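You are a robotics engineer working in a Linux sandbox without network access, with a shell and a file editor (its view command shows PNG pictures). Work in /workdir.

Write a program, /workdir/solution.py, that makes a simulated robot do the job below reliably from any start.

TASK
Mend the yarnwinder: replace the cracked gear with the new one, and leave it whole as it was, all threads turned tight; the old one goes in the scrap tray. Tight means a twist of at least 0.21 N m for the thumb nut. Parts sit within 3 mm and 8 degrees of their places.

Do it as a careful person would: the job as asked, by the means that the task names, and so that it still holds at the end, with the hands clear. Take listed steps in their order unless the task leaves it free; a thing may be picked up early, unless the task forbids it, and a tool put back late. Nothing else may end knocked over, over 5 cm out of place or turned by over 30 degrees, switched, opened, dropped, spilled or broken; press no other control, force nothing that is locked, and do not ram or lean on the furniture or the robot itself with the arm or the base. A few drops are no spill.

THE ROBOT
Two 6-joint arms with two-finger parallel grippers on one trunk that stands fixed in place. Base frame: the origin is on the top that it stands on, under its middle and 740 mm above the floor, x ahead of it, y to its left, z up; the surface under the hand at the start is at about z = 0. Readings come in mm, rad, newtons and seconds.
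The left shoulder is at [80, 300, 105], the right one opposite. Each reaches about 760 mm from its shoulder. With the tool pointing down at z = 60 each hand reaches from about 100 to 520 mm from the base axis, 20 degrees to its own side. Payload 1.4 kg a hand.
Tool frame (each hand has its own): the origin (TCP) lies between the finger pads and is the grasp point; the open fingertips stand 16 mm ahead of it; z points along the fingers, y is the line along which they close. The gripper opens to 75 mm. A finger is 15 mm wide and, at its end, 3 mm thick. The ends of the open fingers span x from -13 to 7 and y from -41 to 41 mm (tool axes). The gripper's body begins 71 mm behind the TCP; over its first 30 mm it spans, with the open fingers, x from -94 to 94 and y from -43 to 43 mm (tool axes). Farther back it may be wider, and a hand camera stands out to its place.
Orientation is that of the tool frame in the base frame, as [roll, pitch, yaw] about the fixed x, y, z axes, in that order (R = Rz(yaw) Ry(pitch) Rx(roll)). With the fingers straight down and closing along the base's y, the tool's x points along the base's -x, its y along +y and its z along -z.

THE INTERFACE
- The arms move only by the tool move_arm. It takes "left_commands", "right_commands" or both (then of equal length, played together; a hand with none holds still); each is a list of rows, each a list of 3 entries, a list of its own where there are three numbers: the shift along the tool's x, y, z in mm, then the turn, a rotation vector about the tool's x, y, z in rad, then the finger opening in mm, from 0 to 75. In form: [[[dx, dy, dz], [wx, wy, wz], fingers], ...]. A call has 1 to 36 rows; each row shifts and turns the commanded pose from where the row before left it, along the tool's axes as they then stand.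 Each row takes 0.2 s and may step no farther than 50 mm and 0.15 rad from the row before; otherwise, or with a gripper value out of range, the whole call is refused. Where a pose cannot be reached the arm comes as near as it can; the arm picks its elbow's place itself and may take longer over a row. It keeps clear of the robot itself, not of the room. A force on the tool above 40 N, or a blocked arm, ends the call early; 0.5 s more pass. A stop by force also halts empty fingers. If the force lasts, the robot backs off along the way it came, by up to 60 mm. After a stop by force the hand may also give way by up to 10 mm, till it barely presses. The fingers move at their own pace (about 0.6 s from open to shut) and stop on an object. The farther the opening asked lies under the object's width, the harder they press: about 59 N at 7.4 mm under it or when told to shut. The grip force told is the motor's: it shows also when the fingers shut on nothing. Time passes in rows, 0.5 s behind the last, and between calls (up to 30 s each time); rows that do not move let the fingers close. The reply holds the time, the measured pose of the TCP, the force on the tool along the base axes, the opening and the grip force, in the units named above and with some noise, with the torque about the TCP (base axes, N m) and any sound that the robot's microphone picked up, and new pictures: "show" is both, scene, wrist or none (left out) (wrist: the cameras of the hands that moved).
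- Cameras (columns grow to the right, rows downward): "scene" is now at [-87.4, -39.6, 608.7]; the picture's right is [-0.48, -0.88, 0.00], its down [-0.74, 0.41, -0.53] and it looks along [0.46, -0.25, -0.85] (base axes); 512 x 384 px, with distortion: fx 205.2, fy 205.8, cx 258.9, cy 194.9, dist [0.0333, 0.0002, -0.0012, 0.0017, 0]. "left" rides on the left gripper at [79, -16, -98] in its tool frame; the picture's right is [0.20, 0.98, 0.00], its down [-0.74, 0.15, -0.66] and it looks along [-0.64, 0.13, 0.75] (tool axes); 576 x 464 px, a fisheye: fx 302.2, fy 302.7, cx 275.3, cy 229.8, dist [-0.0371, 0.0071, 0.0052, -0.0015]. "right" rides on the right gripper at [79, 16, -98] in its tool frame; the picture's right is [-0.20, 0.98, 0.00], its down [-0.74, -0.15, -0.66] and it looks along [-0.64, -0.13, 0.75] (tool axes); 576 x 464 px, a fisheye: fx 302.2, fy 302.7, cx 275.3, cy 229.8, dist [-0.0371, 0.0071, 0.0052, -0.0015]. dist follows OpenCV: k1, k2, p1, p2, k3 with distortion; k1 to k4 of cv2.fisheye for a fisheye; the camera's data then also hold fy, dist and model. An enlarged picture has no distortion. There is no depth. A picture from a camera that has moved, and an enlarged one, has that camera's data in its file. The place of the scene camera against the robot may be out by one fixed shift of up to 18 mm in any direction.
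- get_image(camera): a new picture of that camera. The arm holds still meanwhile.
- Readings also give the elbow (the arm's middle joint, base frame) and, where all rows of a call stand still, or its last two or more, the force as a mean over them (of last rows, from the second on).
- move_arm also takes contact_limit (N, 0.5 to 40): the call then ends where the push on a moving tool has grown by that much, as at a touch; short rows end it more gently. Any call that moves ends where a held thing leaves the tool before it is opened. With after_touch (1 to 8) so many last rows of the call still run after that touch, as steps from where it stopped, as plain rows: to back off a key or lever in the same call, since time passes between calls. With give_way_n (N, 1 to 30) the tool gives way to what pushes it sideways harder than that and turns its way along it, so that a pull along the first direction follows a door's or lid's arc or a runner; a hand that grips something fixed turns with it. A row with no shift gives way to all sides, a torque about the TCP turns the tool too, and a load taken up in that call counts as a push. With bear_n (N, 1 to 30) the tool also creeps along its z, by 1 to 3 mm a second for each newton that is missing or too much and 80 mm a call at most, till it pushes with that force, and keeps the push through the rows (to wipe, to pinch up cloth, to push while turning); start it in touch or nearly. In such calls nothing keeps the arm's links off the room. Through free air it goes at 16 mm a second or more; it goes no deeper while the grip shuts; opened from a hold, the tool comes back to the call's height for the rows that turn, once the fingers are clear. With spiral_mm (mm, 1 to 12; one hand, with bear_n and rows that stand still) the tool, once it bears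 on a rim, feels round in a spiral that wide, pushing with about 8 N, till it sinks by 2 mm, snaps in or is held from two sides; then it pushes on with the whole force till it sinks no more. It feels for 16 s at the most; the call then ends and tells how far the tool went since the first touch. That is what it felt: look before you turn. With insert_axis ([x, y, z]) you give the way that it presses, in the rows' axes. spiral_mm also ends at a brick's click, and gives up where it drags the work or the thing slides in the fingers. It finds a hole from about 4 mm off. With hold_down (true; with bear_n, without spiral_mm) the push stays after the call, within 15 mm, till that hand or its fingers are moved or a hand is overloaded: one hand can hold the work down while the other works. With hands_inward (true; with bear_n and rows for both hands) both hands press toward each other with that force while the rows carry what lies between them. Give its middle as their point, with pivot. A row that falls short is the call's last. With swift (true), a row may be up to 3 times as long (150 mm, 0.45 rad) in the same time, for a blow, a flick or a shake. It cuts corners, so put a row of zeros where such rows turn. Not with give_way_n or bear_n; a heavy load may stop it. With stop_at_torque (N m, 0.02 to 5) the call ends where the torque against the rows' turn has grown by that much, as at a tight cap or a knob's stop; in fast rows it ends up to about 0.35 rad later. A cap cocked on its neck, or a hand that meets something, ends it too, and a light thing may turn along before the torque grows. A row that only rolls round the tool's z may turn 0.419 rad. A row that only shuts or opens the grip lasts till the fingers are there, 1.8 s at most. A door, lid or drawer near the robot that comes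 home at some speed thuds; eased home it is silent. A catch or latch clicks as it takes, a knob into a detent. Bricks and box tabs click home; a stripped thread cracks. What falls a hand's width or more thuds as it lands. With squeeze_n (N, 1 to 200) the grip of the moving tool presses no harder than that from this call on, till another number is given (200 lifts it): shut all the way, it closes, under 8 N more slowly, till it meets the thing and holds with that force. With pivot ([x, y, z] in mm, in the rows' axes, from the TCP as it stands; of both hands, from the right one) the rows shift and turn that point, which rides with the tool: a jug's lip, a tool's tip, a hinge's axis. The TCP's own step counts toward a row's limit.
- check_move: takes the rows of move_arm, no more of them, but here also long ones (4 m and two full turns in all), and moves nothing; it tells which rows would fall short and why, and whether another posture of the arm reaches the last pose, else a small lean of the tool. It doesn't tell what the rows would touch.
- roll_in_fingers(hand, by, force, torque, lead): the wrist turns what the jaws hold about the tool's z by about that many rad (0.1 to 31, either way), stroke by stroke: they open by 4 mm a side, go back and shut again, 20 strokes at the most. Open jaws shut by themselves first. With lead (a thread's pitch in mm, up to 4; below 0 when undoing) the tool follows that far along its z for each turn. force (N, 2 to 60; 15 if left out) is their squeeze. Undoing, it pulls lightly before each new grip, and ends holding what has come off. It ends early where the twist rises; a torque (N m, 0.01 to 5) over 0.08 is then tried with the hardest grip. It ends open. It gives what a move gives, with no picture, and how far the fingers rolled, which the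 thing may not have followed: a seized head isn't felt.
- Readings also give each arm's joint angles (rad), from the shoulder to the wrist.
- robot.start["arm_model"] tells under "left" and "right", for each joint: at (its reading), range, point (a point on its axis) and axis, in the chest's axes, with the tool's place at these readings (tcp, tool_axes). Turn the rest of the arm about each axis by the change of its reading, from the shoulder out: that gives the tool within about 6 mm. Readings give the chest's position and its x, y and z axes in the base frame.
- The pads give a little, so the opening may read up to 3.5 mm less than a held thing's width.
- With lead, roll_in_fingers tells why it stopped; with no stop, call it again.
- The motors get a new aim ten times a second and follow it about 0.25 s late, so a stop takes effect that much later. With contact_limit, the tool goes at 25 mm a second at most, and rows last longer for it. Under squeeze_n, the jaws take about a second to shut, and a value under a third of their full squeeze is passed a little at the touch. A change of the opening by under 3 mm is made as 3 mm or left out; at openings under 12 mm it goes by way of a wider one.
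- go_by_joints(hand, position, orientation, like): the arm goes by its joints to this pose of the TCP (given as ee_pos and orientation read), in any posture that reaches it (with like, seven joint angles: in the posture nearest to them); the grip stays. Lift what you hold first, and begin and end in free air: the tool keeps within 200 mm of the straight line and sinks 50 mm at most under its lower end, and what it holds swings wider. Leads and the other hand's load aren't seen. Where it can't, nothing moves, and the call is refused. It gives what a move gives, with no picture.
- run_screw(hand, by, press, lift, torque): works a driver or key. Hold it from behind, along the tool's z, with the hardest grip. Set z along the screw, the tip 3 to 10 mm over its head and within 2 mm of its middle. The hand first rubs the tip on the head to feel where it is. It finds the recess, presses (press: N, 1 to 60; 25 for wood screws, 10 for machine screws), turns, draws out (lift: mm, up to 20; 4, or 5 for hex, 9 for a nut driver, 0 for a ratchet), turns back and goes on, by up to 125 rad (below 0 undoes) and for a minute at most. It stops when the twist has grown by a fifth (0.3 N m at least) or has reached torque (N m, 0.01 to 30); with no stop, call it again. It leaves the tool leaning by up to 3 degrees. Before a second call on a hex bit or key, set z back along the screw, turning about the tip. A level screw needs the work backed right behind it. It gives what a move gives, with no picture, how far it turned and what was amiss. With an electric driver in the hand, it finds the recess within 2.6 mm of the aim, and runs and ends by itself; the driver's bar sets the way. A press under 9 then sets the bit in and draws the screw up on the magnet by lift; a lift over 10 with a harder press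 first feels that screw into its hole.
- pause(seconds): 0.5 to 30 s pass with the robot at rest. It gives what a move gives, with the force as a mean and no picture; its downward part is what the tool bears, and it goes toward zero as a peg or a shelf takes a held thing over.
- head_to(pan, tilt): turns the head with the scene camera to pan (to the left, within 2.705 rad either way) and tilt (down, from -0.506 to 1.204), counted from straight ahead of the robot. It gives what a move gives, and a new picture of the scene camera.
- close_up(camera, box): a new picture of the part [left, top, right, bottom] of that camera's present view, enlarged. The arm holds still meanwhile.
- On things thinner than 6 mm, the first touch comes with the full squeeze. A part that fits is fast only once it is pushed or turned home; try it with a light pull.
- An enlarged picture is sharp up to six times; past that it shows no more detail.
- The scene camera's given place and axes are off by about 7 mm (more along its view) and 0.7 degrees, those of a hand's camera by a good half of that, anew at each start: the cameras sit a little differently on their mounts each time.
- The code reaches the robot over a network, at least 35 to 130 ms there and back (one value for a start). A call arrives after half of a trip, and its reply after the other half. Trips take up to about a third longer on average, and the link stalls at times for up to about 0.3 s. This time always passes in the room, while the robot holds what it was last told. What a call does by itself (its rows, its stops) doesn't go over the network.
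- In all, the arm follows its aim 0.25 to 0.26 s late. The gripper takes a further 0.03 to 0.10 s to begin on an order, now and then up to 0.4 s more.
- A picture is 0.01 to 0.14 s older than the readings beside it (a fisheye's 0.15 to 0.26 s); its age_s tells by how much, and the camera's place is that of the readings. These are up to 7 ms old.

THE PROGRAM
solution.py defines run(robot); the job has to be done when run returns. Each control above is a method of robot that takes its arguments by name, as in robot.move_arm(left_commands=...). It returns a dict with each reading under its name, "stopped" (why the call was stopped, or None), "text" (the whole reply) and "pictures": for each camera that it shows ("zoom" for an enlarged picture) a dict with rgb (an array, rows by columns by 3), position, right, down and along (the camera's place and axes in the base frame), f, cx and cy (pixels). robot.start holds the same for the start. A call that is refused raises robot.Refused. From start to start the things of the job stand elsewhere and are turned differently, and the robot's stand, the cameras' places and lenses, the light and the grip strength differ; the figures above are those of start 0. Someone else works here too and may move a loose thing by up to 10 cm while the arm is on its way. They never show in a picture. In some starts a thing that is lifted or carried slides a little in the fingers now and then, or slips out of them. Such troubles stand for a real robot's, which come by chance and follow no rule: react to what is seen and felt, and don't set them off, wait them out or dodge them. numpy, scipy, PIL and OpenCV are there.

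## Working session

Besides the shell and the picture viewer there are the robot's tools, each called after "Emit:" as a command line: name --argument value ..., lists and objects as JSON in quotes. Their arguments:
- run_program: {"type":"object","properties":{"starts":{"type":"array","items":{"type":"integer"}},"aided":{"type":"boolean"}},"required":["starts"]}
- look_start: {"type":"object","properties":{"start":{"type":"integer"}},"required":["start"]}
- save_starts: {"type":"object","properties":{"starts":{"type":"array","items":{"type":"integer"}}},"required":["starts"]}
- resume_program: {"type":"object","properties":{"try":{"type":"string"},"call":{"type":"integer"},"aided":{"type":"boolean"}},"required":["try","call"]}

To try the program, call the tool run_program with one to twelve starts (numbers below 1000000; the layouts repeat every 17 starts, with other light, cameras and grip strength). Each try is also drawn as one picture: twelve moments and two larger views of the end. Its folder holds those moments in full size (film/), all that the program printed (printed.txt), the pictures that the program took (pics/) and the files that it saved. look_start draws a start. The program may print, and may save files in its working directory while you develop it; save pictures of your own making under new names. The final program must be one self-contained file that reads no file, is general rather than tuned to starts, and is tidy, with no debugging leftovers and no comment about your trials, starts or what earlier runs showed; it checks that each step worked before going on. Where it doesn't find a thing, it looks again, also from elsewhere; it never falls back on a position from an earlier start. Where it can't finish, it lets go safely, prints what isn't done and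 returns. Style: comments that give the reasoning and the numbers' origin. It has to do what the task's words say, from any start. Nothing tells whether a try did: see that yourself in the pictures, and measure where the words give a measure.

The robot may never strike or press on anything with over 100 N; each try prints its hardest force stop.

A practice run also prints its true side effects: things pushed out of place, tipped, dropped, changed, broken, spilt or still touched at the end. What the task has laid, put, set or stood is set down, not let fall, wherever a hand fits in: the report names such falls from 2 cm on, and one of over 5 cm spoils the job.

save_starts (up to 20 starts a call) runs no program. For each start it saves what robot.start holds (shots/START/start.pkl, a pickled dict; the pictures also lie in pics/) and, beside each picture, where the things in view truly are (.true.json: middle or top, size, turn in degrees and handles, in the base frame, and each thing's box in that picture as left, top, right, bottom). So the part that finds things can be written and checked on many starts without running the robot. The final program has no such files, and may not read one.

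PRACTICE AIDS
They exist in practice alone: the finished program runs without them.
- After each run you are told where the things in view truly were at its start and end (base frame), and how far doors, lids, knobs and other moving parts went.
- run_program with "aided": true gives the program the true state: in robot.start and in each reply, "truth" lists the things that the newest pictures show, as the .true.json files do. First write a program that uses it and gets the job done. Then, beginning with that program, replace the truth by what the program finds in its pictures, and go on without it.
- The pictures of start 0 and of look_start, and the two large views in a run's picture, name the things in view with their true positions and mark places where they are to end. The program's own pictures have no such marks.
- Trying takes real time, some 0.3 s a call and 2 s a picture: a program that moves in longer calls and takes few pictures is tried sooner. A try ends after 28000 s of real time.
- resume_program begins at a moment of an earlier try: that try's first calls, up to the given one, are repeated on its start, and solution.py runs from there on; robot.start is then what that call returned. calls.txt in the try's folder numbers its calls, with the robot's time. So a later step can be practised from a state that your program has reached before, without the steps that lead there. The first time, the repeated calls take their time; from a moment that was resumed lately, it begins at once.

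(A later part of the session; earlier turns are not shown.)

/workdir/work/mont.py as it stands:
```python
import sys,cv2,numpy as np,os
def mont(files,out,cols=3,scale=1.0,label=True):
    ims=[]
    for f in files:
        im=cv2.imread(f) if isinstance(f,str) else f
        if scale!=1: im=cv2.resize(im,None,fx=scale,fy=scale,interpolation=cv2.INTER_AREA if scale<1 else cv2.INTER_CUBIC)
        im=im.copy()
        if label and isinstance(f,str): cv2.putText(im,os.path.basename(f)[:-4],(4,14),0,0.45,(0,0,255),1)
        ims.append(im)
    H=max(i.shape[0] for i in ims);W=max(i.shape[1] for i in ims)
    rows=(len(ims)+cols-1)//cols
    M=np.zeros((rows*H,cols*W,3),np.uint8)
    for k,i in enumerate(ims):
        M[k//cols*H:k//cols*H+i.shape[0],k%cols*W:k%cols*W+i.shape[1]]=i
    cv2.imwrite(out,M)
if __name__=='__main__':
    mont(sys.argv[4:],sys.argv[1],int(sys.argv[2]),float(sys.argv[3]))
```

Emit:
run_program --starts '[5,0,3,8,12,10]' --aided true

```text
start 5: the program crashed; ended at 482 s after 206 calls; force stops 0; side effects: cw nut1 is still touched; picture: runs/014_start5/film.png
truly, at the start (base frame, mm): new gear middle [411.0, 258.0, 32.0], turned 11.0 degrees; double gear middle [320.0, 20.0, 38.0], turned -90.0 degrees; bridge bar middle [320.0, 20.0, 62.0], turned -90.0 degrees; crank middle [303.0, 72.0, 91.0], turned -90.0 degrees; yarn cone middle [320.0, -25.0, 112.0], turned -90.0 degrees; thumb nut middle [320.0, 145.0, 74.0], turned -90.0 degrees; thumb nut middle [320.0, -105.0, 74.0], turned -90.0 degrees; axle cap middle [320.0, 72.0, 93.0], turned -90.0 degrees; cracked gear middle [320.0, 72.0, 52.0], turned -90.0 degrees; scrap top [360.0, -350.0, 4.0], turned -90.0 degrees; scrap tray middle [360.0, -350.0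, 14.0], turned -90.0 degrees; leaflet middle [570.0, -36.0, 133.0], turned -100.0 degrees
truly, at the end (base frame, mm): new gear middle [411.0, 258.0, 32.0], turned 11.0 degrees; double gear middle [320.0, 20.0, 38.0], turned -90.0 degrees; cone pinion middle [320.0, -26.0, 52.0], turned -89.0 degrees; bridge bar middle [320.0, 20.0, 62.0], turned -90.0 degrees; crank middle [207.0, 187.0, 22.0], turned -112.0 degrees; yarn cone middle [318.0, -204.0, 43.0], turned -122.0 degrees; thumb nut middle [322.0, 264.0, 8.0], turned -25.0 degrees; thumb nut middle [320.0, -105.0, 81.0], turned 10.0 degrees; axle cap middle [281.0, 218.0, 8.0], turned -60.0 degrees; cracked gear middle [320.0, 72.0, 52.0], turned -90.0 degrees; scrap top [360.0, -350.0, 4.0], turned -90.0 degrees; leaflet middle [570.0, -36.0, 133.0], turned -100.0 degrees; scrap tray middle [360.0, -350.0, 14.0], turned -90.0 degrees
 123.74] r-c [ 4.56 -1.46  0.61 -0.2  -0.48  0.12] F [-4.11  0.81 -2.58] M [-0.04 -0.06  0.05] w 28.4
      fit BASE+BAR q0.91 len171 [ 1.18 -1.    0.65 -0.22 -0.19 -0.42]
      fit NUT q0.65 len17 [ 0.43  0.02  0.4   0.24  0.17 -0.  ]
      #114 left nut at [321.71 265.93  40.74] est-true [ 2.81  0.83 -0.76] yaw -89.4/65 tilt 1.2/6
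      [116 move_arm] stopped in row 8 (left hand): the force on the tool changed by as much as was asked; the commanded pose now lies on the row's line, as far along as the tool got
   release    #116 t254 tool [315.14 265.71  22.47] r-c [0. 0. 0. 0. 0. 0.] F [ 3.5 -1.1  3.2] M [0.04 0.06 0.05] w 28.4
      fit BASE+BAR q0.91 len154 [ 0.31  0.09 -0.07  0.06  0.11 -0.18]
      fit NUT q0.66 len42 [ 2.05 -0.76 -2.82  0.03  0.06 -0.07]
      #120 left nut at [324.85 264.27  -3.5 ] est-true [ 2.87  0.21 -4.  ] yaw -89.9/65 tilt 0.5/0
   set_down   #120 t258 tool [317.14 265.51  45.28] r-c [ 2.13 -0.1  -1.37 -0.2  -0.52 -0.19] F [ 0.58 -0.63 -2.66] M [ 0.01 -0.04  0.03] w 40.3
== checkpoint left_nut call 120
real 283.37097930908203
      fit BASE+BAR q0.92 len315 [-1.05 -0.66  0.44 -0.03 -0.1  -0.44]
      fit NUT q0.57 len19 [-0.41  0.42  0.16 -0.01 -0.02 -0.11]
      #123 right nut at [ 319.59 -104.58   67.16] est-true [-0.41  0.42  0.66] yaw -0.1/0 tilt 0.0/0
      fit BASE+BAR q0.98 len369 [-0.05 -0.37  0.3   0.07 -0.17 -0.13]
      fit NUT q0.57 len40 [-0.   -0.14 -0.19  0.    0.    0.02]
      #126 right nut at [ 319.59 -104.73   66.97] est-true [-0.41  0.27  0.47] yaw -0.1/0 tilt 0.0/0
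   reach_for  #130 t276 tool [ 319.58 -105.94   86.65] r-c [ 6.63 -3.22 -5.5  -0.83 -0.58  0.32] F [ 1.4  0.9 -2.4] M [-0.01 -0.09  0.06] w 38.9
      fit BASE+BAR q0.78 len185 [ 1.03  0.42 -0.61 -0.09  0.43  0.08]
      fit BASE+BAR q0.99 len215 [ 2.49 -3.1  -1.3  -0.41  0.   -0.87]
Traceback (most recent call last):
  File "solution.py", line 1295, in run
    for n in list(job.parts)[:8]: aside(job,n)
                                  ~~~~~^^^^^^^
  File "solution.py", line 1276, in aside
    arm=job.unscrew(part);report(arm,'unscrewed');job.lift(arm,part);things=job.taken(part)
  File "solution.py", line 1179, in unscrew
    raise Trouble("the %s does not come off" % nut.name)
<run_path>.Trouble: the right nut does not come off

start 0: the program ran to its end; ended at 555 s after 269 calls; force stops 0; side effects: none; picture: runs/014_start0/film.png
truly, at the start (base frame, mm): new gear middle [169.0, 28.0, 32.0], turned -160.0 degrees; double gear middle [270.0, -130.0, 38.0], turned -90.0 degrees; bridge bar middle [270.0, -130.0, 62.0], turned -90.0 degrees; crank middle [253.0, -78.0, 91.0], turned -90.0 degrees; yarn cone middle [270.0, -175.0, 112.0], turned -90.0 degrees; thumb nut middle [270.0, -5.0, 74.0], turned -90.0 degrees; thumb nut middle [270.0, -255.0, 74.0], turned -90.0 degrees; axle cap middle [270.0, -78.0, 93.0], turned -90.0 degrees; cracked gear middle [270.0, -78.0, 52.0], turned -90.0 degrees; scrap top [310.0, -500.0, 4.0], turned -90.0 degrees; scrap tray middle [310.0, -500.0, 14.0], turned -90.0 degrees; leaflet middle [471.0, -117.0, 133.0], turned -99.0 degrees
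truly, at the end (base frame, mm): new gear middle [169.0, 28.0, 32.0], turned -160.0 degrees; double gear middle [91.0, -140.0, 18.0], turned -157.0 degrees; cone pinion middle [270.0, -176.0, 52.0], turned -74.0 degrees; bridge bar middle [165.0, -166.0, 6.0], turned -90.0 degrees; crank middle [87.0, -71.0, 22.0], turned -90.0 degrees; yarn cone middle [259.0, -348.0, 43.0], turned 175.0 degrees; thumb nut middle [256.0, 136.0, 8.0], turned -81.0 degrees; thumb nut middle [195.0, -445.0, 8.0], turned -53.0 degrees; axle cap middle [230.0, 83.0, 8.0], turned -150.0 degrees; cracked gear middle [309.0, -499.0, 36.0], turned -174.0 degrees; scrap top [310.0, -500.0, 4.0], turned -90.0 degrees; leaflet middle [471.0, -117.0, 133.0], turned -99.0 degrees; scrap tray middle [310.0, -500.0, 14.0], turned -90.0 degrees
M [-0.04  0.    0.  ] w 34.1
== checkpoint double_gear call 242
real 532.8177049160004
value 39.25772849910761
PLAN cracked gear right lean 10 [ 310. -500.    4.] 0.1s
      fit BASE q0.99 len278 [ 0.07  1.47 -0.34  0.08  0.06  0.25]
      fit OLD_GEAR q0.32 len7 [-0.01 -0.14 -0.06 -0.   -0.02  0.03]
      #246 cracked gear at [270. -78.  20.] est-true [0. 0. 0.] yaw 0.0/5 tilt 0.0/0
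      fit BASE q0.97 len268 [-0.68 -1.12 -0.83  0.01  0.1   0.19]
      fit OLD_GEAR q0.24 len14 [-0.02 -0.07 -0.03 -0.01 -0.01 -0.04]
      #249 cracked gear at [270. -78.  20.] est-true [0. 0. 0.] yaw 0.0/5 tilt 0.0/0
   reach_for  #253 t530 tool [269.18 -78.52  64.64] r-c [-5.51 -1.41 -2.24 -0.53 -1.44  0.72] F [-0.9  0.3  1.6] M [ 0.01 -0.04 -0.05] w 36.0
   close_on   #254 t532 tool [269.19 -79.32  63.7 ] r-c [-5.51 -2.21 -3.14 -0.81 -1.33  0.71] F [0.29 0.16 0.26] M [-0.01 -0.04  0.02] w 22.9
      fit BASE q0.97 len286 [-0.79  0.41  0.67  0.14  0.07  0.05]
      fit OLD_GEAR q0.42 len31 [ 0.22 -2.28  0.17  0.28 -0.91 -0.03]
      #257 cracked gear at [264.6  -81.8   99.18] est-true [ 0.04 -0.37 -0.83] yaw 1.0/5 tilt 1.3/1
   lift       #257 t536 tool [263.05 -82.54 142.88] r-c [-6.82 -2.75 -4.34 -0.65 -0.94  1.07] F [-0.19 -1.29 -2.98] M [ 0.03 -0.09  0.01] w 22.9
      fit BASE q0.00 len0 [0. 0. 0. 0. 0. 0.]
      fit OLD_GEAR q0.43 len14 [-2.21 -1.93 -0.49 -1.24 -0.36 -0.1 ]
      #259 cracked gear at [ 310.35 -500.18   45.64] est-true [-0.04 -1.19  0.64] yaw -88.4/-84 tilt 0.7/1
      [261 move_arm] stopped in row 8 (right hand): the force on the tool changed by as much as was asked; the commanded pose now lies on the row's line, as far along as the tool got
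   release    #261 t547 tool [ 307.83 -500.17   48.99] r-c [0. 0. 0. 0. 0. 0.] F [-4.1  1.2 -2.1] M [ 0.   -0.07 -0.01] w 22.9
      fit BASE q0.00 len0 [0. 0. 0. 0. 0. 0.]
      fit OLD_GEAR q0.32 len17 [-1.35 -1.02 -0.95 -0.15  0.22 -0.37]
      #265 cracked gear at [ 309.89 -501.07    5.31] est-true [ 0.37 -1.98  1.31] yaw -88.6/-84 tilt 0.9/0
   set_down   #265 t550 tool [ 309.84 -500.52   85.55] r-c [ 1.59 -0.85 -3.34 -0.12 -0.21 -0.06] F [ 0.66 -0.14 -2.52] M [ 0.   -0.09  0.03] w 35.9
== checkpoint cracked_gear call 265
real 571.5984222888947
      fit BASE q0.99 len333 [-0.5  -0.69  0.29 -0.14 -0.11 -0.18]
      fit BASE q0.99 len391 [-0.66  0.07  0.02 -0.02 -0.21 -0.03]
      fit PINION q0.00 len0 [0. 0. 0. 0. 0. 0.]
      #269 cone pinion at [ 270. -175.   20.] est-true [0. 1. 0.] yaw 0.0/16 tilt 0.0/0

start 3: the program crashed; ended at 250 s after 127 calls; force stops 1, the hardest at 50 N; side effects: cw nut1 is still touched; picture: runs/014_start3/film.png
truly, at the start (base frame, mm): new gear middle [360.0, 94.0, 32.0], turned -80.0 degrees; double gear middle [320.0, -180.0, 38.0], turned -88.0 degrees; bridge bar middle [320.0, -180.0, 62.0], turned -90.0 degrees; crank middle [303.0, -128.0, 91.0], turned -90.0 degrees; yarn cone middle [320.0, -225.0, 112.0], turned -98.0 degrees; thumb nut middle [320.0, -55.0, 74.0], turned -90.0 degrees; thumb nut middle [320.0, -305.0, 74.0], turned -90.0 degrees; axle cap middle [320.0, -128.0, 93.0], turned -90.0 degrees; cracked gear middle [320.0, -128.0, 52.0], turned -90.0 degrees; scrap top [360.0, -550.0, 4.0], turned -90.0 degrees; scrap tray middle [360.0, -550.0, 14.0], turned -90.0 degrees; leaflet middle [599.0, -55.0, 133.0], turned -99.0 degrees
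truly, at the end (base frame, mm): new gear middle [360.0, 94.0, 32.0], turned -80.0 degrees; double gear middle [320.0, -180.0, 38.0], turned -88.0 degrees; cone pinion middle [320.0, -225.0, 52.0], turned -98.0 degrees; bridge bar middle [320.0, -180.0, 62.0], turned -90.0 degrees; crank middle [133.0, -131.0, 22.0], turned -89.0 degrees; yarn cone middle [320.0, -397.0, 43.0], turned -133.0 degrees; thumb nut middle [200.0, 10.0, 8.0], turned -124.0 degrees; thumb nut middle [320.0, -305.0, 74.0], turned -86.0 degrees; axle cap middle [256.0, 34.0, 8.0], turned -60.0 degrees; cracked gear middle [321.0, -128.0, 52.0], turned -90.0 degrees; scrap top [360.0, -550.0, 4.0], turned -90.0 degrees; scrap tray middle [360.0, -550.0, 14.0], turned -90.0 degrees; leaflet middle [599.0, -55.0, 133.0], turned -99.0 degrees
ut at [203.7   13.57  -6.63] est-true [ 3.66  3.58 -7.13] yaw -89.8/-34 tilt 0.3/0
   set_down   #116 t236 tool [200.56   8.13  48.7 ] r-c [ 2.8   1.51  1.38  0.37 -0.24 -0.31] F [-0.62  0.42 -2.8 ] M [ 0.01 -0.01  0.01] w 39.6
== checkpoint left_nut call 116
real 270.78851985931396
      fit BASE+BAR q0.92 len273 [ 0.24  2.88 -0.27  0.3   1.07  0.44]
      fit NUT q0.63 len21 [-0.21  0.06 -0.24 -0.01 -0.01  0.03]
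      #118 right nut at [ 319.79 -304.94   66.76] est-true [-0.21  0.06  0.26] yaw 0.0/0 tilt 0.0/0
      fit BASE+BAR q0.94 len212 [-0.32  0.92 -0.81  0.18  0.11  0.36]
      fit NUT q0.63 len42 [ 0.1   0.03  0.02 -0.    0.   -0.  ]
      #121 right nut at [ 319.89 -304.91   66.78] est-true [-0.11  0.09  0.28] yaw 0.0/0 tilt 0.0/0
   reach_for  #124 t248 tool [ 318.75 -304.64   86.74] r-c [-0.77 -2.6   3.92 -0.4  -0.32 -0.33] F [-3.4  0.  -0.2] M [-0.08  0.04  0.  ] w 39.6
      [125 move_arm] stops so far: 1, the hardest at 50 N | stopped in row 7 (right hand): the force on the tool passed its limit at 50 N (the readings are from after the stop); the commanded pose is now the measured one
      fit BASE+BAR q0.93 len242 [-0.36  0.54  0.95  0.19 -0.51  0.44]
Traceback (most recent call last):
  File "solution.py", line 1295, in run
    for n in list(job.parts)[:8]: aside(job,n)
                                  ~~~~~^^^^^^^
  File "solution.py", line 1276, in aside
    arm=job.unscrew(part);report(arm,'unscrewed');job.lift(arm,part);things=job.taken(part)
  File "solution.py", line 1164, in unscrew
    arm.send(self.swing(arm, nut, a, b, 0), swift=True)
    ~~~~~~~~^^^^^^^^^^^^^^^^^^^^^^^^^^^^^^^^^^^^^^^^^^^
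  File "solution.py", line 713, in send
    self.take(self.robot.move_arm(**{self.side + "_commands": rows[i:i + 36]}, **options))
              ~~~~~~~~~~~~~~~~~~~^^^^^^^^^^^^^^^^^^^^^^^^^^^^^^^^^^^^^^^^^^^^^^^^^^^^^^^^
  File "solution.py", line 1261, in g
    r=f(**k)
  File "solution.py", line 1194, in f
    s.calls+=1;r=getattr(s.r,n)(**k)
                 ~~~~~~~~~~~~~~^^^^^
Refused: row 1 steps farther than a row can; nothing moved

start 8: the program crashed; ended at 296 s after 143 calls; force stops 0; side effects: none; picture: runs/014_start8/film.png
truly, at the start (base frame, mm): new gear middle [325.0, 143.0, 32.0], turned -140.0 degrees; double gear middle [320.0, -130.0, 38.0], turned -90.0 degrees; bridge bar middle [320.0, -130.0, 62.0], turned -90.0 degrees; crank middle [303.0, -78.0, 91.0], turned -90.0 degrees; yarn cone middle [320.0, -175.0, 112.0], turned -90.0 degrees; thumb nut middle [320.0, -5.0, 74.0], turned -90.0 degrees; thumb nut middle [320.0, -255.0, 74.0], turned -90.0 degrees; axle cap middle [320.0, -78.0, 93.0], turned -90.0 degrees; cracked gear middle [320.0, -78.0, 52.0], turned -90.0 degrees; scrap top [360.0, -500.0, 4.0], turned -90.0 degrees; scrap tray middle [360.0, -500.0, 14.0], turned -90.0 degrees; leaflet middle [604.0, -22.0, 133.0], turned -99.0 degrees
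truly, at the end (base frame, mm): new gear middle [325.0, 143.0, 32.0], turned -140.0 degrees; double gear middle [320.0, -130.0, 38.0], turned -90.0 degrees; cone pinion middle [320.0, -175.0, 52.0], turned -90.0 degrees; bridge bar middle [320.0, -130.0, 62.0], turned -90.0 degrees; crank middle [133.0, -83.0, 22.0], turned -90.0 degrees; yarn cone middle [318.0, -347.0, 43.0], turned -153.0 degrees; thumb nut middle [320.0, -5.0, 80.0], turned 163.0 degrees; thumb nut middle [320.0, -255.0, 74.0], turned -90.0 degrees; axle cap middle [260.0, 80.0, 8.0], turned -61.0 degrees; cracked gear middle [320.0, -78.0, 52.0], turned -88.0 degrees; scrap top [360.0, -500.0, 4.0], turned -90.0 degrees; scrap tray middle [360.0, -500.0, 14.0], turned -90.0 degrees; leaflet middle [604.0, -22.0, 133.0], turned -99.0 degrees
5 tool [321.39 -77.28 117.37] r-c [ 2.05  1.09 -3.46  0.26 -0.26 -0.18] F [-1.4  -0.21 -2.89] M [ 0.   -0.07 -0.01] w 28.8
      fit BASE+BAR q0.96 len242 [-0.94  2.03  2.05 -0.02  0.69  0.05]
      fit CRANK q0.87 len76 [ 0.3   0.13 -0.76  0.23  0.24 -0.11]
      #63 crank at [152.97 -85.44  36.11] est-true [ 0.51 -0.84 -2.58] yaw 0.5/0 tilt 0.8/1
      [65 move_arm] stopped in row 8 (right hand): the force on the tool changed by as much as was asked; the commanded pose now lies on the row's line, as far along as the tool got
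   release    #65 t104 tool [149.92 -84.3   15.18] r-c [0. 0. 0. 0. 0. 0.] F [-2.7 -3.6  3.3] M [ 0.03 -0.09 -0.02] w 28.8
      fit BASE+BAR q0.94 len232 [ 1.18  0.3   0.71 -0.1   0.22 -0.27]
      fit CRANK q0.88 len147 [-0.07  0.16  0.3  -0.05 -0.47  0.32]
      #69 crank at [150.37 -83.76  -2.16] est-true [ 0.84 -1.01 -2.91] yaw 0.6/0 tilt 0.2/0
   set_down   #69 t108 tool [150.58 -79.63  54.55] r-c [ 1.75  2.6  -0.58  0.66 -0.42 -0.05] F [-0.63 -0.32 -2.34] M [ 0.01 -0.03  0.03] w 45.8
== checkpoint crank call 69
real 129.79384350776672
      fit BASE+NUT+NUT+BAR q0.90 len303 [ 1.83  2.76  0.71  2.01  0.1  -1.12]
      fit NUT q0.60 len20 [-0.01 -0.14 -0.2   0.   -0.    0.11]
      #72 left nut at [319.99  -5.14  66.8 ] est-true [-0.01 -0.14  0.3 ] yaw 0.1/0 tilt 0.0/0
      fit BASE+BAR q0.89 len310 [ 0.57  1.5  -1.07 -0.38  0.28 -0.27]
      fit NUT q0.63 len44 [ 0.12  0.04  0.06 -0.    0.    0.03]
      #75 left nut at [320.11  -5.09  66.86] est-true [ 0.11 -0.09  0.36] yaw 0.1/0 tilt 0.0/0
   reach_for  #79 t126 tool [319.33  -6.65  87.82] r-c [ 1.76 -1.5  -0.07 -0.21  0.93  1.17] F [ 5.1 -5.7  0.9] M [-0.02  0.03  0.06] w 40.0
      fit BASE+BAR q0.99 len204 [ 0.16 -0.13  0.52  0.22 -0.07  0.05]
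      fit BASE+BAR q0.93 len263 [-1.04 -0.53  1.73  0.22 -0.58 -0.19]
Traceback (most recent call last):
  File "solution.py", line 1295, in run
    for n in list(job.parts)[:8]: aside(job,n)
                                  ~~~~~^^^^^^^
  File "solution.py", line 1276, in aside
    arm=job.unscrew(part);report(arm,'unscrewed');job.lift(arm,part);things=job.taken(part)
  File "solution.py", line 1179, in unscrew
    raise Trouble("the %s does not come off" % nut.name)
<run_path>.Trouble: the left nut does not come off

start 12: the program crashed; ended at 246 s after 127 calls; force stops 1, the hardest at 51 N; side effects: cw nut1 is still touched; picture: runs/014_start12/film.png
truly, at the start (base frame, mm): new gear middle [282.0, -3.0, 32.0], turned 10.0 degrees; double gear middle [320.0, -230.0, 38.0], turned -90.0 degrees; bridge bar middle [320.0, -230.0, 62.0], turned -90.0 degrees; crank middle [303.0, -178.0, 91.0], turned -90.0 degrees; yarn cone middle [320.0, -275.0, 112.0], turned -90.0 degrees; thumb nut middle [320.0, -105.0, 74.0], turned -90.0 degrees; thumb nut middle [320.0, -355.0, 74.0], turned -90.0 degrees; axle cap middle [320.0, -178.0, 93.0], turned -90.0 degrees; cracked gear middle [320.0, -178.0, 52.0], turned -90.0 degrees; scrap top [360.0, -600.0, 4.0], turned -90.0 degrees; leaflet middle [565.0, -285.0, 133.0], turned -91.0 degrees; scrap tray middle [360.0, -600.0, 14.0], turned -90.0 degrees
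truly, at the end (base frame, mm): new gear middle [282.0, -3.0, 32.0], turned 10.0 degrees; double gear middle [320.0, -230.0, 38.0], turned -90.0 degrees; cone pinion middle [320.0, -275.0, 52.0], turned -90.0 degrees; bridge bar middle [320.0, -230.0, 62.0], turned -90.0 degrees; crank middle [133.0, -122.0, 22.0], turned -90.0 degrees; yarn cone middle [319.0, -444.0, 43.0], turned -126.0 degrees; thumb nut middle [199.0, 2.0, 8.0], turned -84.0 degrees; thumb nut middle [320.0, -355.0, 74.0], turned -94.0 degrees; axle cap middle [218.0, -49.0, 8.0], turned -59.0 degrees; cracked gear middle [320.0, -178.0, 52.0], turned -90.0 degrees; scrap top [360.0, -600.0, 4.0], turned -90.0 degrees; leaflet middle [565.0, -285.0, 133.0], turned -91.0 degrees; scrap tray middle [360.0, -600.0, 14.0], turned -90.0 degrees
     #116 left nut at [202.51   4.66  -5.87] est-true [ 3.5   2.65 -6.37] yaw -89.6/6 tilt 0.1/0
   set_down   #116 t230 tool [198.06   2.57  46.4 ] r-c [ 1.97  5.31 -0.41  0.08 -0.27  0.34] F [ 0.53  0.26 -2.59] M [0.09 0.01 0.02] w 39.6
== checkpoint left_nut call 116
real 256.2422089576721
      fit BASE+BAR q0.96 len290 [-0.2   0.83 -0.1   0.28  0.37  0.04]
      fit NUT q0.57 len19 [-0.03  0.17 -0.16 -0.01  0.   -0.08]
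      #118 right nut at [ 319.97 -354.83   66.84] est-true [-0.03  0.18  0.34] yaw -0.1/0 tilt 0.0/0
      fit BASE+BAR q0.88 len311 [0.38 1.44 0.18 0.13 0.22 0.44]
      fit NUT q0.65 len45 [ 0.03  0.02  0.01 -0.    0.    0.02]
      #121 right nut at [ 320.01 -354.81   66.85] est-true [0.01 0.19 0.35] yaw -0.1/0 tilt 0.0/0
   reach_for  #124 t244 tool [ 318.94 -353.55   88.14] r-c [ 2.33  3.36  4.42 -0.36 -0.37 -0.03] F [1.3 0.7 2.3] M [-0.04  0.08 -0.02] w 39.6
      [125 move_arm] stops so far: 1, the hardest at 51 N | stopped in row 7 (right hand): the force on the tool passed its limit at 51 N (the readings are from after the stop); the commanded pose is now the measured one
      fit BASE+BAR q0.97 len267 [-0.9   3.69  0.42  0.19  0.62  0.56]
Traceback (most recent call last):
  File "solution.py", line 1295, in run
    for n in list(job.parts)[:8]: aside(job,n)
                                  ~~~~~^^^^^^^
  File "solution.py", line 1276, in aside
    arm=job.unscrew(part);report(arm,'unscrewed');job.lift(arm,part);things=job.taken(part)
  File "solution.py", line 1164, in unscrew
    arm.send(self.swing(arm, nut, a, b, 0), swift=True)
    ~~~~~~~~^^^^^^^^^^^^^^^^^^^^^^^^^^^^^^^^^^^^^^^^^^^
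  File "solution.py", line 713, in send
    self.take(self.robot.move_arm(**{self.side + "_commands": rows[i:i + 36]}, **options))
              ~~~~~~~~~~~~~~~~~~~^^^^^^^^^^^^^^^^^^^^^^^^^^^^^^^^^^^^^^^^^^^^^^^^^^^^^^^^
  File "solution.py", line 1261, in g
    r=f(**k)
  File "solution.py", line 1194, in f
    s.calls+=1;r=getattr(s.r,n)(**k)
                 ~~~~~~~~~~~~~~^^^^^
Refused: row 1 steps farther than a row can; nothing moved

start 10: the program crashed; ended at 478 s after 224 calls; force stops 0; side effects: cw bridge is still touched; picture: runs/014_start10/film.png
truly, at the start (base frame, mm): new gear middle [91.0, -135.0, 32.0], turned -50.0 degrees; double gear middle [220.0, -130.0, 38.0], turned -90.0 degrees; bridge bar middle [220.0, -130.0, 62.0], turned -90.0 degrees; crank middle [203.0, -78.0, 91.0], turned -90.0 degrees; yarn cone middle [220.0, -175.0, 112.0], turned -90.0 degrees; thumb nut middle [220.0, -5.0, 74.0], turned -90.0 degrees; thumb nut middle [220.0, -255.0, 74.0], turned -90.0 degrees; axle cap middle [220.0, -78.0, 93.0], turned -90.0 degrees; cracked gear middle [220.0, -78.0, 52.0], turned -90.0 degrees; scrap top [260.0, -500.0, 4.0], turned -90.0 degrees; leaflet middle [411.0, -104.0, 133.0], turned -88.0 degrees; scrap tray middle [260.0, -500.0, 14.0], turned -90.0 degrees
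truly, at the end (base frame, mm): new gear middle [91.0, -135.0, 32.0], turned -50.0 degrees; double gear middle [220.0, -130.0, 38.0], turned -90.0 degrees; cone pinion middle [220.0, -175.0, 52.0], turned -91.0 degrees; bridge bar middle [220.0, -132.0, 111.0], turned -90.0 degrees; crank middle [109.0, -70.0, 22.0], turned -91.0 degrees; yarn cone middle [225.0, -341.0, 43.0], turned -93.0 degrees; thumb nut middle [107.0, 114.0, 8.0], turned 5.0 degrees; thumb nut middle [111.0, -482.0, 8.0], turned -98.0 degrees; axle cap middle [219.0, 96.0, 8.0], turned -120.0 degrees; cracked gear middle [220.0, -78.0, 52.0], turned -88.0 degrees; scrap top [260.0, -500.0, 4.0], turned -90.0 degrees; scrap tray middle [260.0, -500.0, 14.0], turned -90.0 degrees; leaflet middle [411.0, -104.0, 133.0], turned -88.0 degrees
 47.44] r-c [ 1.27 -2.08 -2.14 -0.52 -0.15  0.19] F [-0.42 -0.71 -2.6 ] M [-0.07  0.01 -0.04] w 40.5
== checkpoint right_nut call 210
real 477.3981947898865
PLAN bridge bar left lean 20 [272. 180.   0.] 2.1s
      fit BASE+BAR q0.90 len318 [ -7.47 -10.97   8.21  -2.62  -0.02  -2.85]
      fit BAR q0.93 len155 [ 0.01  0.    0.05 -0.06 -0.05 -0.  ]
      #213 bridge bar at [ 220.01 -130.     55.05] est-true [ 0.01  0.01 -0.95] yaw -0.0/0 tilt 0.1/0
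      fit BASE+BAR q0.98 len567 [ 0.04  2.04  0.89 -0.53 -0.03 -0.05]
      fit BAR q0.96 len300 [ 0.    0.03  0.   -0.03 -0.    0.  ]
      #216 bridge bar at [ 220.02 -129.97   55.05] est-true [ 0.01  0.04 -0.95] yaw 0.0/0 tilt 0.1/0
   reach_for  #220 t473 tool [ 220.08 -125.02   73.25] r-c [ 3.46  0.69 -2.5   0.62  0.73  1.16] F [ 3.5 -7.4  1.2] M [ 0.04 -0.01  0.06] w 58.1
   close_on   #221 t475 tool [ 219.91 -125.54   73.52] r-c [ 3.26  0.19 -2.2   0.49  0.47  1.04] F [ 1.45 -2.74 -0.07] M [0.19 0.04 0.07] w 41.8
      fit BASE q0.99 len105 [ 1.98 -0.23  0.14  0.   -0.19  0.34]
      fit BAR q0.94 len251 [-0.05 -0.32 -0.39  0.14 -0.28  0.22]
      #224 bridge bar at [ 220.56 -132.61  103.96] est-true [ 0.54 -0.59 -1.04] yaw 0.1/0 tilt 0.3/0
   lift       #224 t478 tool [ 220.55 -127.76  122.8 ] r-c [ 2.91 -2.22  0.72 -0.33 -0.04  0.23] F [-3.29  7.75 -4.23] M [-0.07  0.   -0.02] w 41.8
Traceback (most recent call last):
  File "solution.py", line 1295, in run
    for n in list(job.parts)[:8]: aside(job,n)
                                  ~~~~~^^^^^^^
  File "solution.py", line 1284, in aside
    job.set_down(arm,part,places);save(job,name.replace(' ','_'));print('real',time.time()-T0)
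    ~~~~~~~~~~~~^^^^^^^^^^^^^^^^^
  File "solution.py", line 1246, in g
    r=f(s,*a,**k);after(s,r,*a,**k);return r
  File "solution.py", line 1120, in set_down
    self.travel(arm, raised(place @ grasp, 40))
    ~~~~~~~~~~~^^^^^^^^^^^^^^^^^^^^^^^^^^^^^^^^
  File "solution.py", line 1079, in travel
    if not arm.go(route(arm, goal, things, points, level=bool(arm.held))):
                  ~~~~~^^^^^^^^^^^^^^^^^^^^^^^^^^^^^^^^^^^^^^^^^^^^^^^^^
  File "solution.py", line 849, in route
    raise Trouble("there is no clear way for the %s hand" % arm.side)
<run_path>.Trouble: there is no clear way for the left hand
```

```bash
cd /workdir; ls runs/014_start0/pics | grep png | tr '\n' ' '; grep -n "PLAN\|checkpoint" runs/014_start0/printed.txt; ls runs/014_start3/pics | grep png | tail -6
```

```text
000_left.png 000_right.png 000_scene.png 002_left.png 003_zoom.png 006_right.png 007_zoom.png 010_right.png 012_right.png 015_right.png 016_zoom.png 022_right.png 023_zoom.png 026_right.png 032_right.png 033_zoom.png 036_right.png 038_right.png 039_zoom.png 045_right.png 046_zoom.png 049_right.png 055_right.png 056_zoom.png 059_right.png 061_right.png 062_zoom.png 070_right.png 071_zoom.png 073_right.png 080_right.png 081_zoom.png 085_left.png 088_left.png 089_zoom.png 096_left.png 098_left.png 135_left.png 136_zoom.png 139_left.png 144_left.png 145_zoom.png 149_right.png 151_right.png 152_zoom.png 158_right.png 161_right.png 229_right.png 230_zoom.png 232_right.png 237_right.png 238_zoom.png 242_left.png 244_left.png 245_zoom.png 251_left.png 252_zoom.png 254_left.png 260_left.png 261_zoom.png 263_left.png 265_left.png 266_zoom.png 273_left.png 274_zoom.png 277_left.png 282_left.png 283_zoom.png 288_right.png 290_right.png 291_zoom.png 298_right.png 299_zoom.png 301_right.png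 307_right.png 308_zoom.png 310_right.png 311_right.png 312_zoom.png 5:PLAN yarn cone right lean 10 [ 260. -348.    0.] 0.5s
27:== checkpoint yarn_cone call 27
29:PLAN axle cap right lean 10 [236.  84.   0.] 3.3s
52:== checkpoint axle_cap call 46
54:PLAN crank right lean 10 [104. -72.   0.] 11.4s
76:== checkpoint crank call 66
101:== checkpoint left_nut call 117
126:== checkpoint right_nut call 200
128:PLAN bridge bar left lean 20 [ 164. -168.    0.] 1.3s
150:== checkpoint bridge_bar call 221
152:PLAN double gear left lean 20 [  92. -144.    0.] 2.8s
174:== checkpoint double_gear call 242
177:PLAN cracked gear right lean 10 [ 310. -500.    4.] 0.1s
199:== checkpoint cracked_gear call 265
144_right.png
145_zoom.png
147_right.png
149_right.png
150_zoom.png
156_right.png
```

View /workdir/runs/014_start3/film.png

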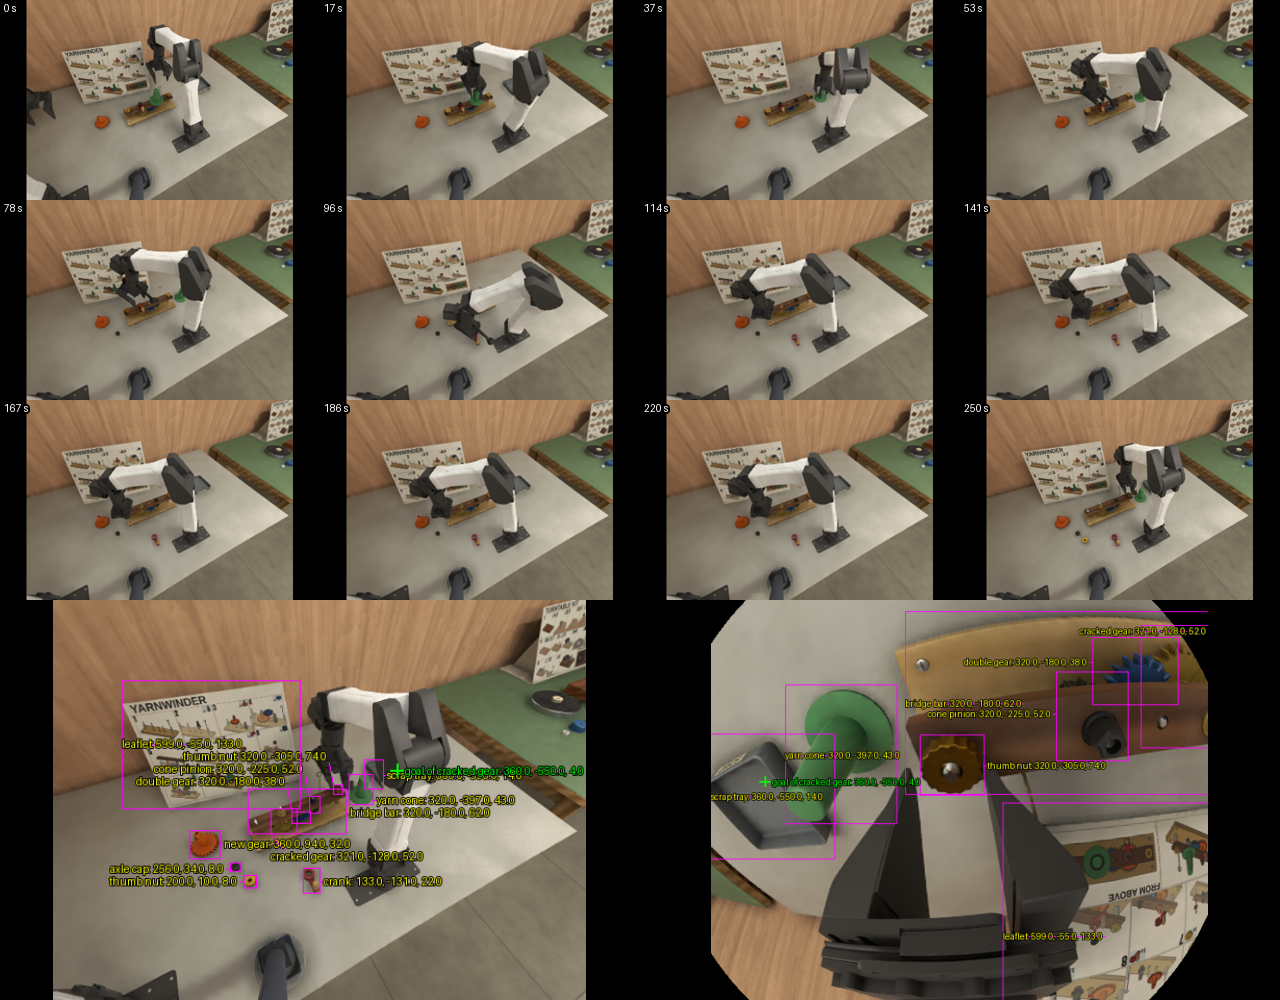

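```bash
cd /workdir && P=runs/014_start0/pics; python3 work/mont.py work/a.png 3 0.9 $P/245_zoom.png $P/252_zoom.png $P/266_zoom.png $P/274_zoom.png $P/291_zoom.png $P/299_zoom.png $P/308_zoom.png $P/312_zoom.png $P/283_zoom.png
```

```text
(no output)
```

View /workdir/work/a.png

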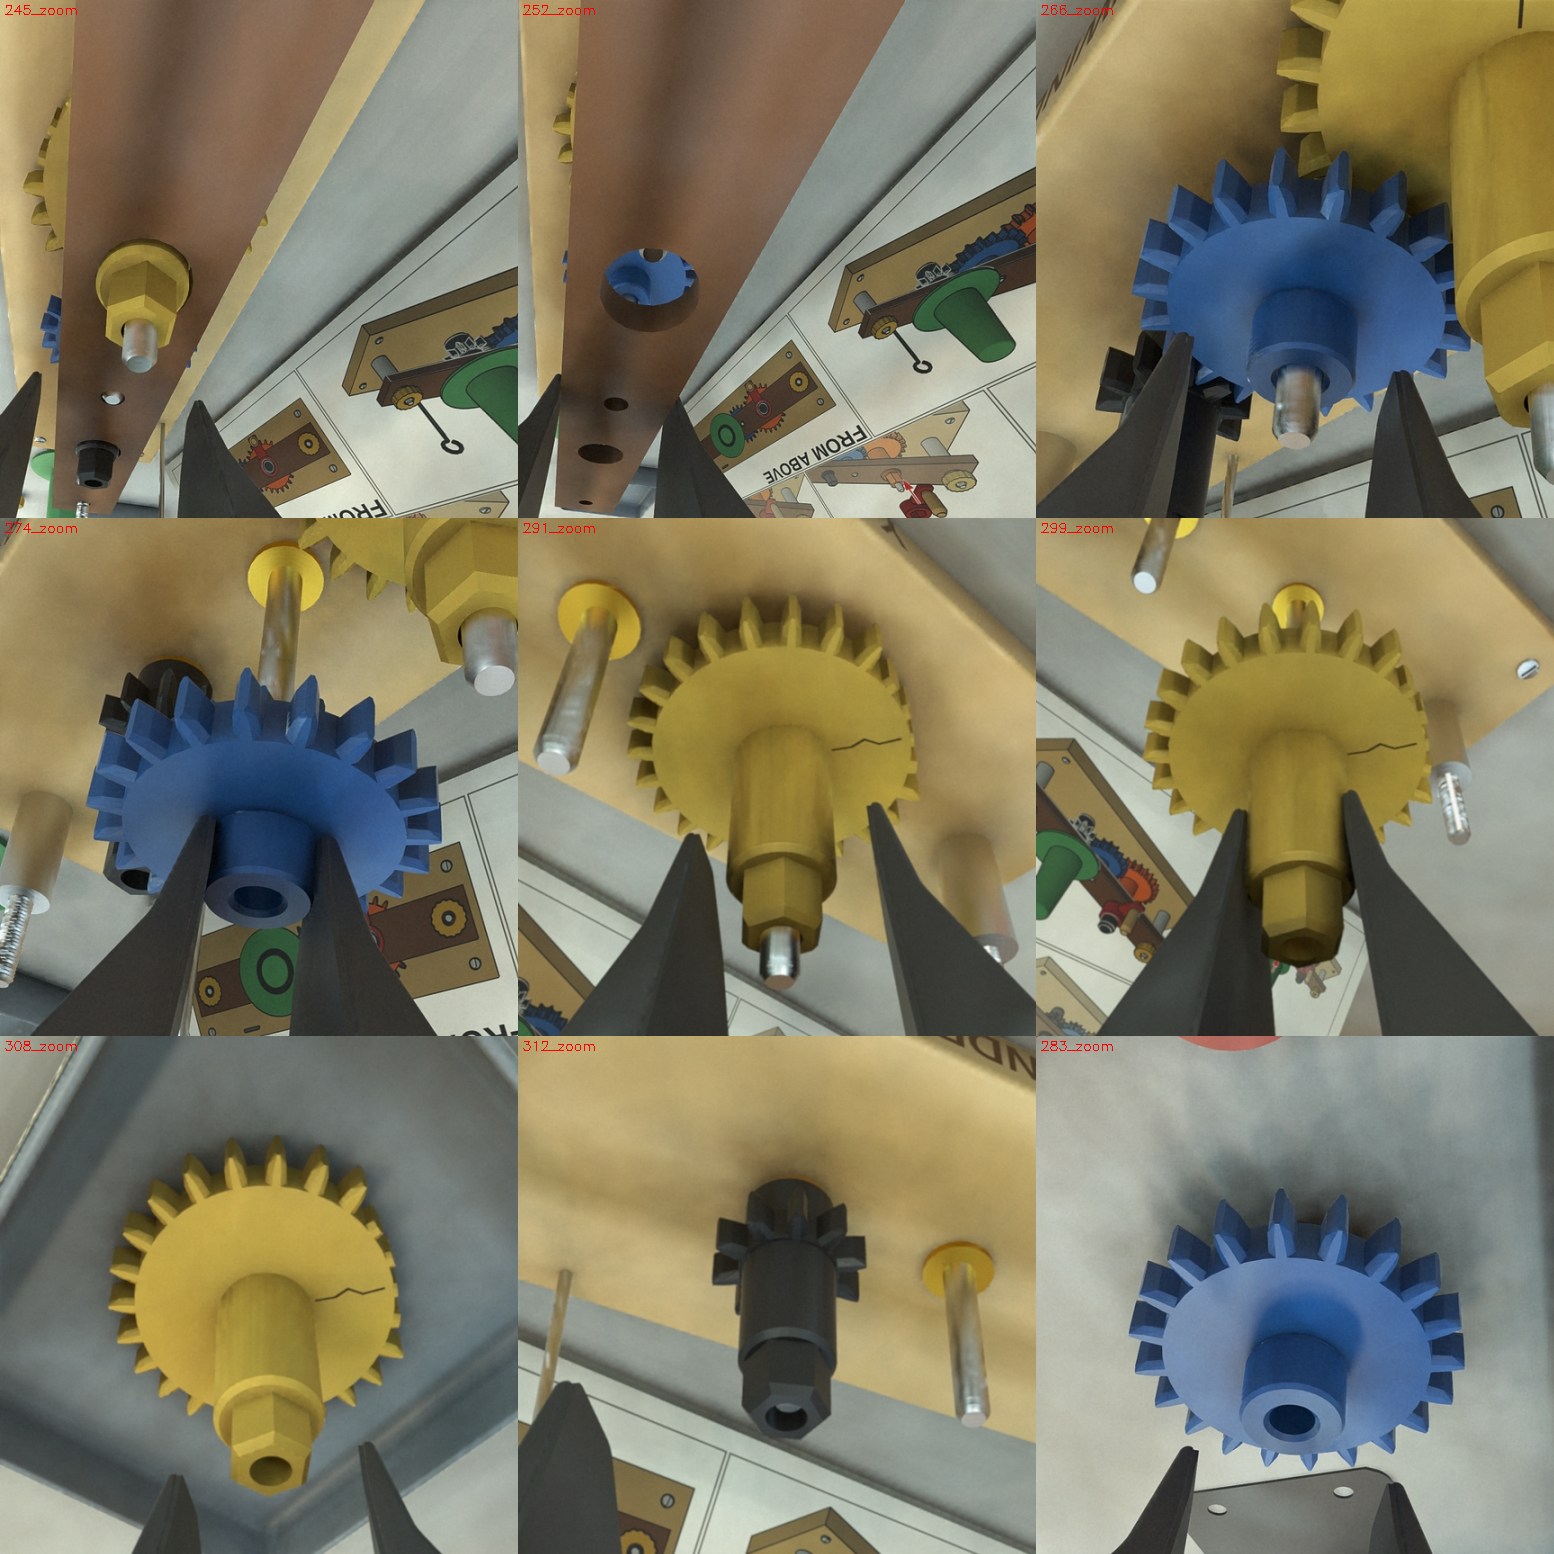

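```bash
cd /workdir && cat work/bundle.py work/wind.py | cut -c1-240; P=runs/014_start0/pics; python3 work/mont.py work/a.png 3 0.9 $P/149_right.png $P/158_right.png $P/161_right.png $P/242_left.png $P/263_left.png $P/310_right.png
```

```text
from vis import *
from scipy.spatial import cKDTree
def bundle(builders,D,free,views,theta,sig,reaches=(8,6,4,3,3),creases=False,dsig=3.0,verbose=True,theta0=None):
    """builders: {key: fn(D)->Shape}; views: list of (pic, fn(theta)->[(key,T)], idx, usekeys)"""
    D=dict(D);D0=dict(D);theta=np.array(theta,float);theta0=theta.copy() if theta0 is None else theta0;nf=len(free);n=nf+len(theta)
    for reach in reaches:
        shapes={k:b(D) for k,b in builders.items()}
        pert={}
        for j,p in enumerate(free):
            for k,b in builders.items():
                if p not in getattr(b,'uses',free): continue
                s=b({**D,p:D[p]+0.02})
                if s.corners.shape==shapes[k].corners.shape and np.allclose(s.corners,shapes[k].corners) and np.allclose(s.point.sum(0),shapes[k].point.sum(0)): continue
                pert[j,k]=(s,cKDTree(s.point))
        H=np.zeros((n,n));g=np.zeros(n);st=[]
        for pic,fn,idx,use in views:
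            th=fn(theta);things=[(shapes[k],T) for k,T in th];thp=[fn(theta+np.eye(len(theta))[i]*sig[i]*1e-3) for i in idx];good=tot=1e-9
            for m,(k,T) in enumerate(th):
                if use and k not in use: continue
                o=Outline(pic,things,m,creases)
                if len(o.point)<2: continue
                o.match(T,reach);r=o.misfit(T);J=np.zeros((len(r),n));P=o.point.copy()
                for i,tp in zip(idx,thp): J[:,nf+i]=(o.misfit(tp[m][1])-r)/(sig[i]*1e-3)
                for j in range(nf):
                    if (j,k) in pert:
                        s,tree=pert[j,k];dd,ii=tree.query(P);o.point=np.where(dd[:,None]<0.1,s.point[ii],P);J[:,j]=(o.misfit(T)-r)/0.02;o.point=P
                w=o.weight*o.found/(1+(r/(reach/3))**2)**2
                H+=J.T@(J*w[:,None]);g+=J.T@(w*r);good+=(o.weight*o.found*(abs(r)<1)).sum();tot+=o.weight.sum()
            st.append(good/tot)
        H*=0.3;g*=0.3
        pr=np.r_[np.full(nf,1/dsig**2),1/np.array(sig)**2];dev=np.r_[[D[p]-D0[p] for p in free],theta-theta0]
        cov=np.linalg.inv(H+np.diag(pr));step=-cov@(g+pr*dev)
        for j,p in enumerate(free): D[p]+=step[j]
        theta+=step[nf:]
    if verbose:
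        print('inliers',np.array(st));print(', '.join('%s=%.2f(%.2f)'%(p,D[p],cov[j,j]**.5) for j,p in enumerate(free)))
    return D,theta
def uses(*names):
    def f(b): b.uses=' '.join(names).split();return b
    return f
from bundle import *
from fing import finger,mount
import model0
FD=dict(z0=15.2,n0=6.6,f0=-5,t0=2.7,u0=2.,z1=-10.3,n1=6.3,f1=-27.4,t1=7.4,u1=4,z2=-54.4,n2=6.6,f2=-48,t2=25.5,u2=10,i0=0,i1=.5,i2=4)
FA,FB,HB=finger(FD,1),finger(FD,-1),Shape([(block(-70,14,-45,45,-90,-48),'finger',0)])
G=lambda d:type('G',(),d)
D=dict(px=50,py=150,pz=18,pb=1.2,pb0=0,sx=38,sy=137,sr=4.0,sh=1.8,post=9,stud=4,studz=86,studt=2.8,studc=2,bx=21,by=143,bz0=56,bz1=67,bb=0.5,
  nr=14.6,nz0=67,nz1=82,nb=.8,cr=40,cz0=70,cz1=74,cr0=19,cr1=15,cz=155,cb=2,capr=11,capz=100,capb=2.5,capc=2.5,hr=15,hz0=70,hz1=84,kw=8,kl=48,kz=77,kx=38,kr=8.5,kt=113,kb=4,kc=3,kyaw=0,
  groot=32.5,gtip=38.5,gz0=21,gz1=29,gph=0,dz0=31,dz1=39,droot=26.5,dtip=32.5,dph=0,wx=40,wy=-85,wz=145,gy=52,cy=-45)
@uses('px py pz pb pb0 sx sy sr sh stud studz studt studc wx wy post')
def base(d):
    g=G(d);return Shape([(block(-g.px,g.px,-g.py,g.py,g.pb0,g.pz,g.pb),'beech',1)]
      +[(turned([(g.sr,g.pz),(g.sr,g.pz+0.6),(g.sr*.6,g.pz+g.sh)],a*g.sx,b*g.sy,16),'steel',1) for a in(1,-1) for b in(1,-1)]
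      +[(turned([(g.post,g.pz),(g.post,56)],0,b*125),'steel',0) for b in(1,-1)]
      +[(turned([(g.stud,56),(g.stud,g.studz-g.studc),(g.studt,g.studz)],0,b*125,16),'steel',0.3) for b in(1,-1)]
      +[(turned([(1.5,g.pz),(1.5,g.wz)],g.wx,g.wy,8),'steel',0.01)])
@uses('bx by bz0 bz1 bb')
def bar(d): g=G(d);return Shape([(block(-g.bx,g.bx,-g.by,g.by,g.bz0,g.bz1,g.bb),'walnut',1)])
@uses('nr nz0 nz1 nb')
def nut(d): g=G(d);return Shape([(turned([(g.nr-g.nb,g.nz0),(g.nr,g.nz0+g.nb),(g.nr,g.nz1-g.nb),(g.nr-g.nb,g.nz1)]),'brass',1)])
@uses('cr cz0 cz1 cr0 cr1 cz cb cy')
def cone(d): g=G(d);return Shape([(turned([(g.cr,g.cz0),(g.cr,g.cz1)],0,g.cy,sides=48),'green',1),(turned([(g.cr0,g.cz1),(g.cr1,g.cz-g.cb),(g.cr1-g.cb,g.cz)],0,g.cy),'green',1)])
@uses('capr capz capb capc gy')
def cap(d): g=G(d);return Shape([(turned([(g.capr,85),(g.capr,g.capz-g.capb),(g.capr-g.capc,g.capz)],0,g.gy),'black',1)])
@uses('hr hz0 hz1 kw kl kz kx kr kt kb kc gy kyaw')
def crank(d):
    g=G(d);T=upright(0,g.gy,0,g.kyaw*DEG);return Shape([(carry(T,c),m,1) for c,m in [(turned([(g.hr,g.hz0),(g.hr,g.hz1)]),'red'),(block(-g.kl,0,-g.kw,g.kw,g.hz0,g.kz,.6),'red'),(turned([(g.kr,g.kz),(g.kr,g.kt-g.kb),(g.kr-g.kc,g.kt)],-g.kx,0
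gear=uses('')(lambda d:Shape([(turned([(37,20),(37,30)],0,52),'ochre',0),(turned([(10,30),(10,70)],0,52),'ochre',0),(turned([(31,30),(31,41)]),'blue',0),(turned([(15,20),(15,56)],0,-45),'black',0)]))
B=dict(base=base,bar=bar,nut=nut,cone=cone,cap=cap,crank=crank,gear=gear,fa=uses('')(lambda d:FA),fb=uses('')(lambda d:FB),hb=uses('')(lambda d:HB))
MT={'left':nudged(mount('left'),np.array([-2.4,3.6,2.6,0,0,0])),'right':nudged(mount('right'),np.array([-2.9,-.6,2.4,0,0,0]))}
def view(pic,C,k,side=None,w=75):
    def fn(th):
        Ci=inv(nudged(C,th[6*k:6*k+6]));t=[(n,Ci) for n in ('base','bar','cone','cap','crank','gear')]+[('nut',Ci@upright(0,y)) for y in (125,-125)]
        if side: Xi=inv(MT[side]);t+=[('fa',Xi@pose((0,w/2,0))),('fb',Xi@pose((0,-w/2,0))),('hb',Xi)]
        return t
    return (pic,fn,list(range(6*k,6*k+6)),('base','bar','cone','cap','crank','nut'))
if __name__=='__main__':
    d=pickle.load(open('runs/005_start5/log.pkl','rb'));Cs=pickle.load(open('work/c005.pkl','rb'));views=[]
    for i,l in enumerate(d['log']): views.append(view(Picture(l['pic']),Cs[i//2],i//2,l['cam']))
    p=loadpic('runs/003_start5/pics/008_zoom');C=model0.fitcam(p,model0.build(model0.D),inv(upright(320,20))@p.read)[0];k=len(Cs);Cs.append(C)
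    for n in ('008','009','010'): views.append(view(loadpic('runs/003_start5/pics/%s_zoom'%n),C,k))
    sig=([10]*3+[3*DEG]*3)*(k+1)
    free='px py pz pb pb0 sx sy sr bx bz0 bb nr nz1 cr cz0 cz1 cr0 cr1 cz cb cy capr capz capb hr hz0 hz1 kw kl kz kx kr kt kb gy kyaw studz wx wy'.split()
    Dn,th=bundle(B,D,free,views,np.zeros(6*k+6),sig,reaches=(7,5,4,3,3,3))
    Cs=[nudged(C,th[6*i:6*i+6]) for i,C in enumerate(Cs)]
    pickle.dump((Dn,Cs),open('work/wind.pkl','wb'))
    sh={k:b(Dn) for k,b in B.items()}
    mont([draw(v[0],[(sh[k],T) for k,T in v[1](th)],1.3,False)[:520] for v in [views[i] for i in (9,17,35,41)]],'work/a.png',2)
```

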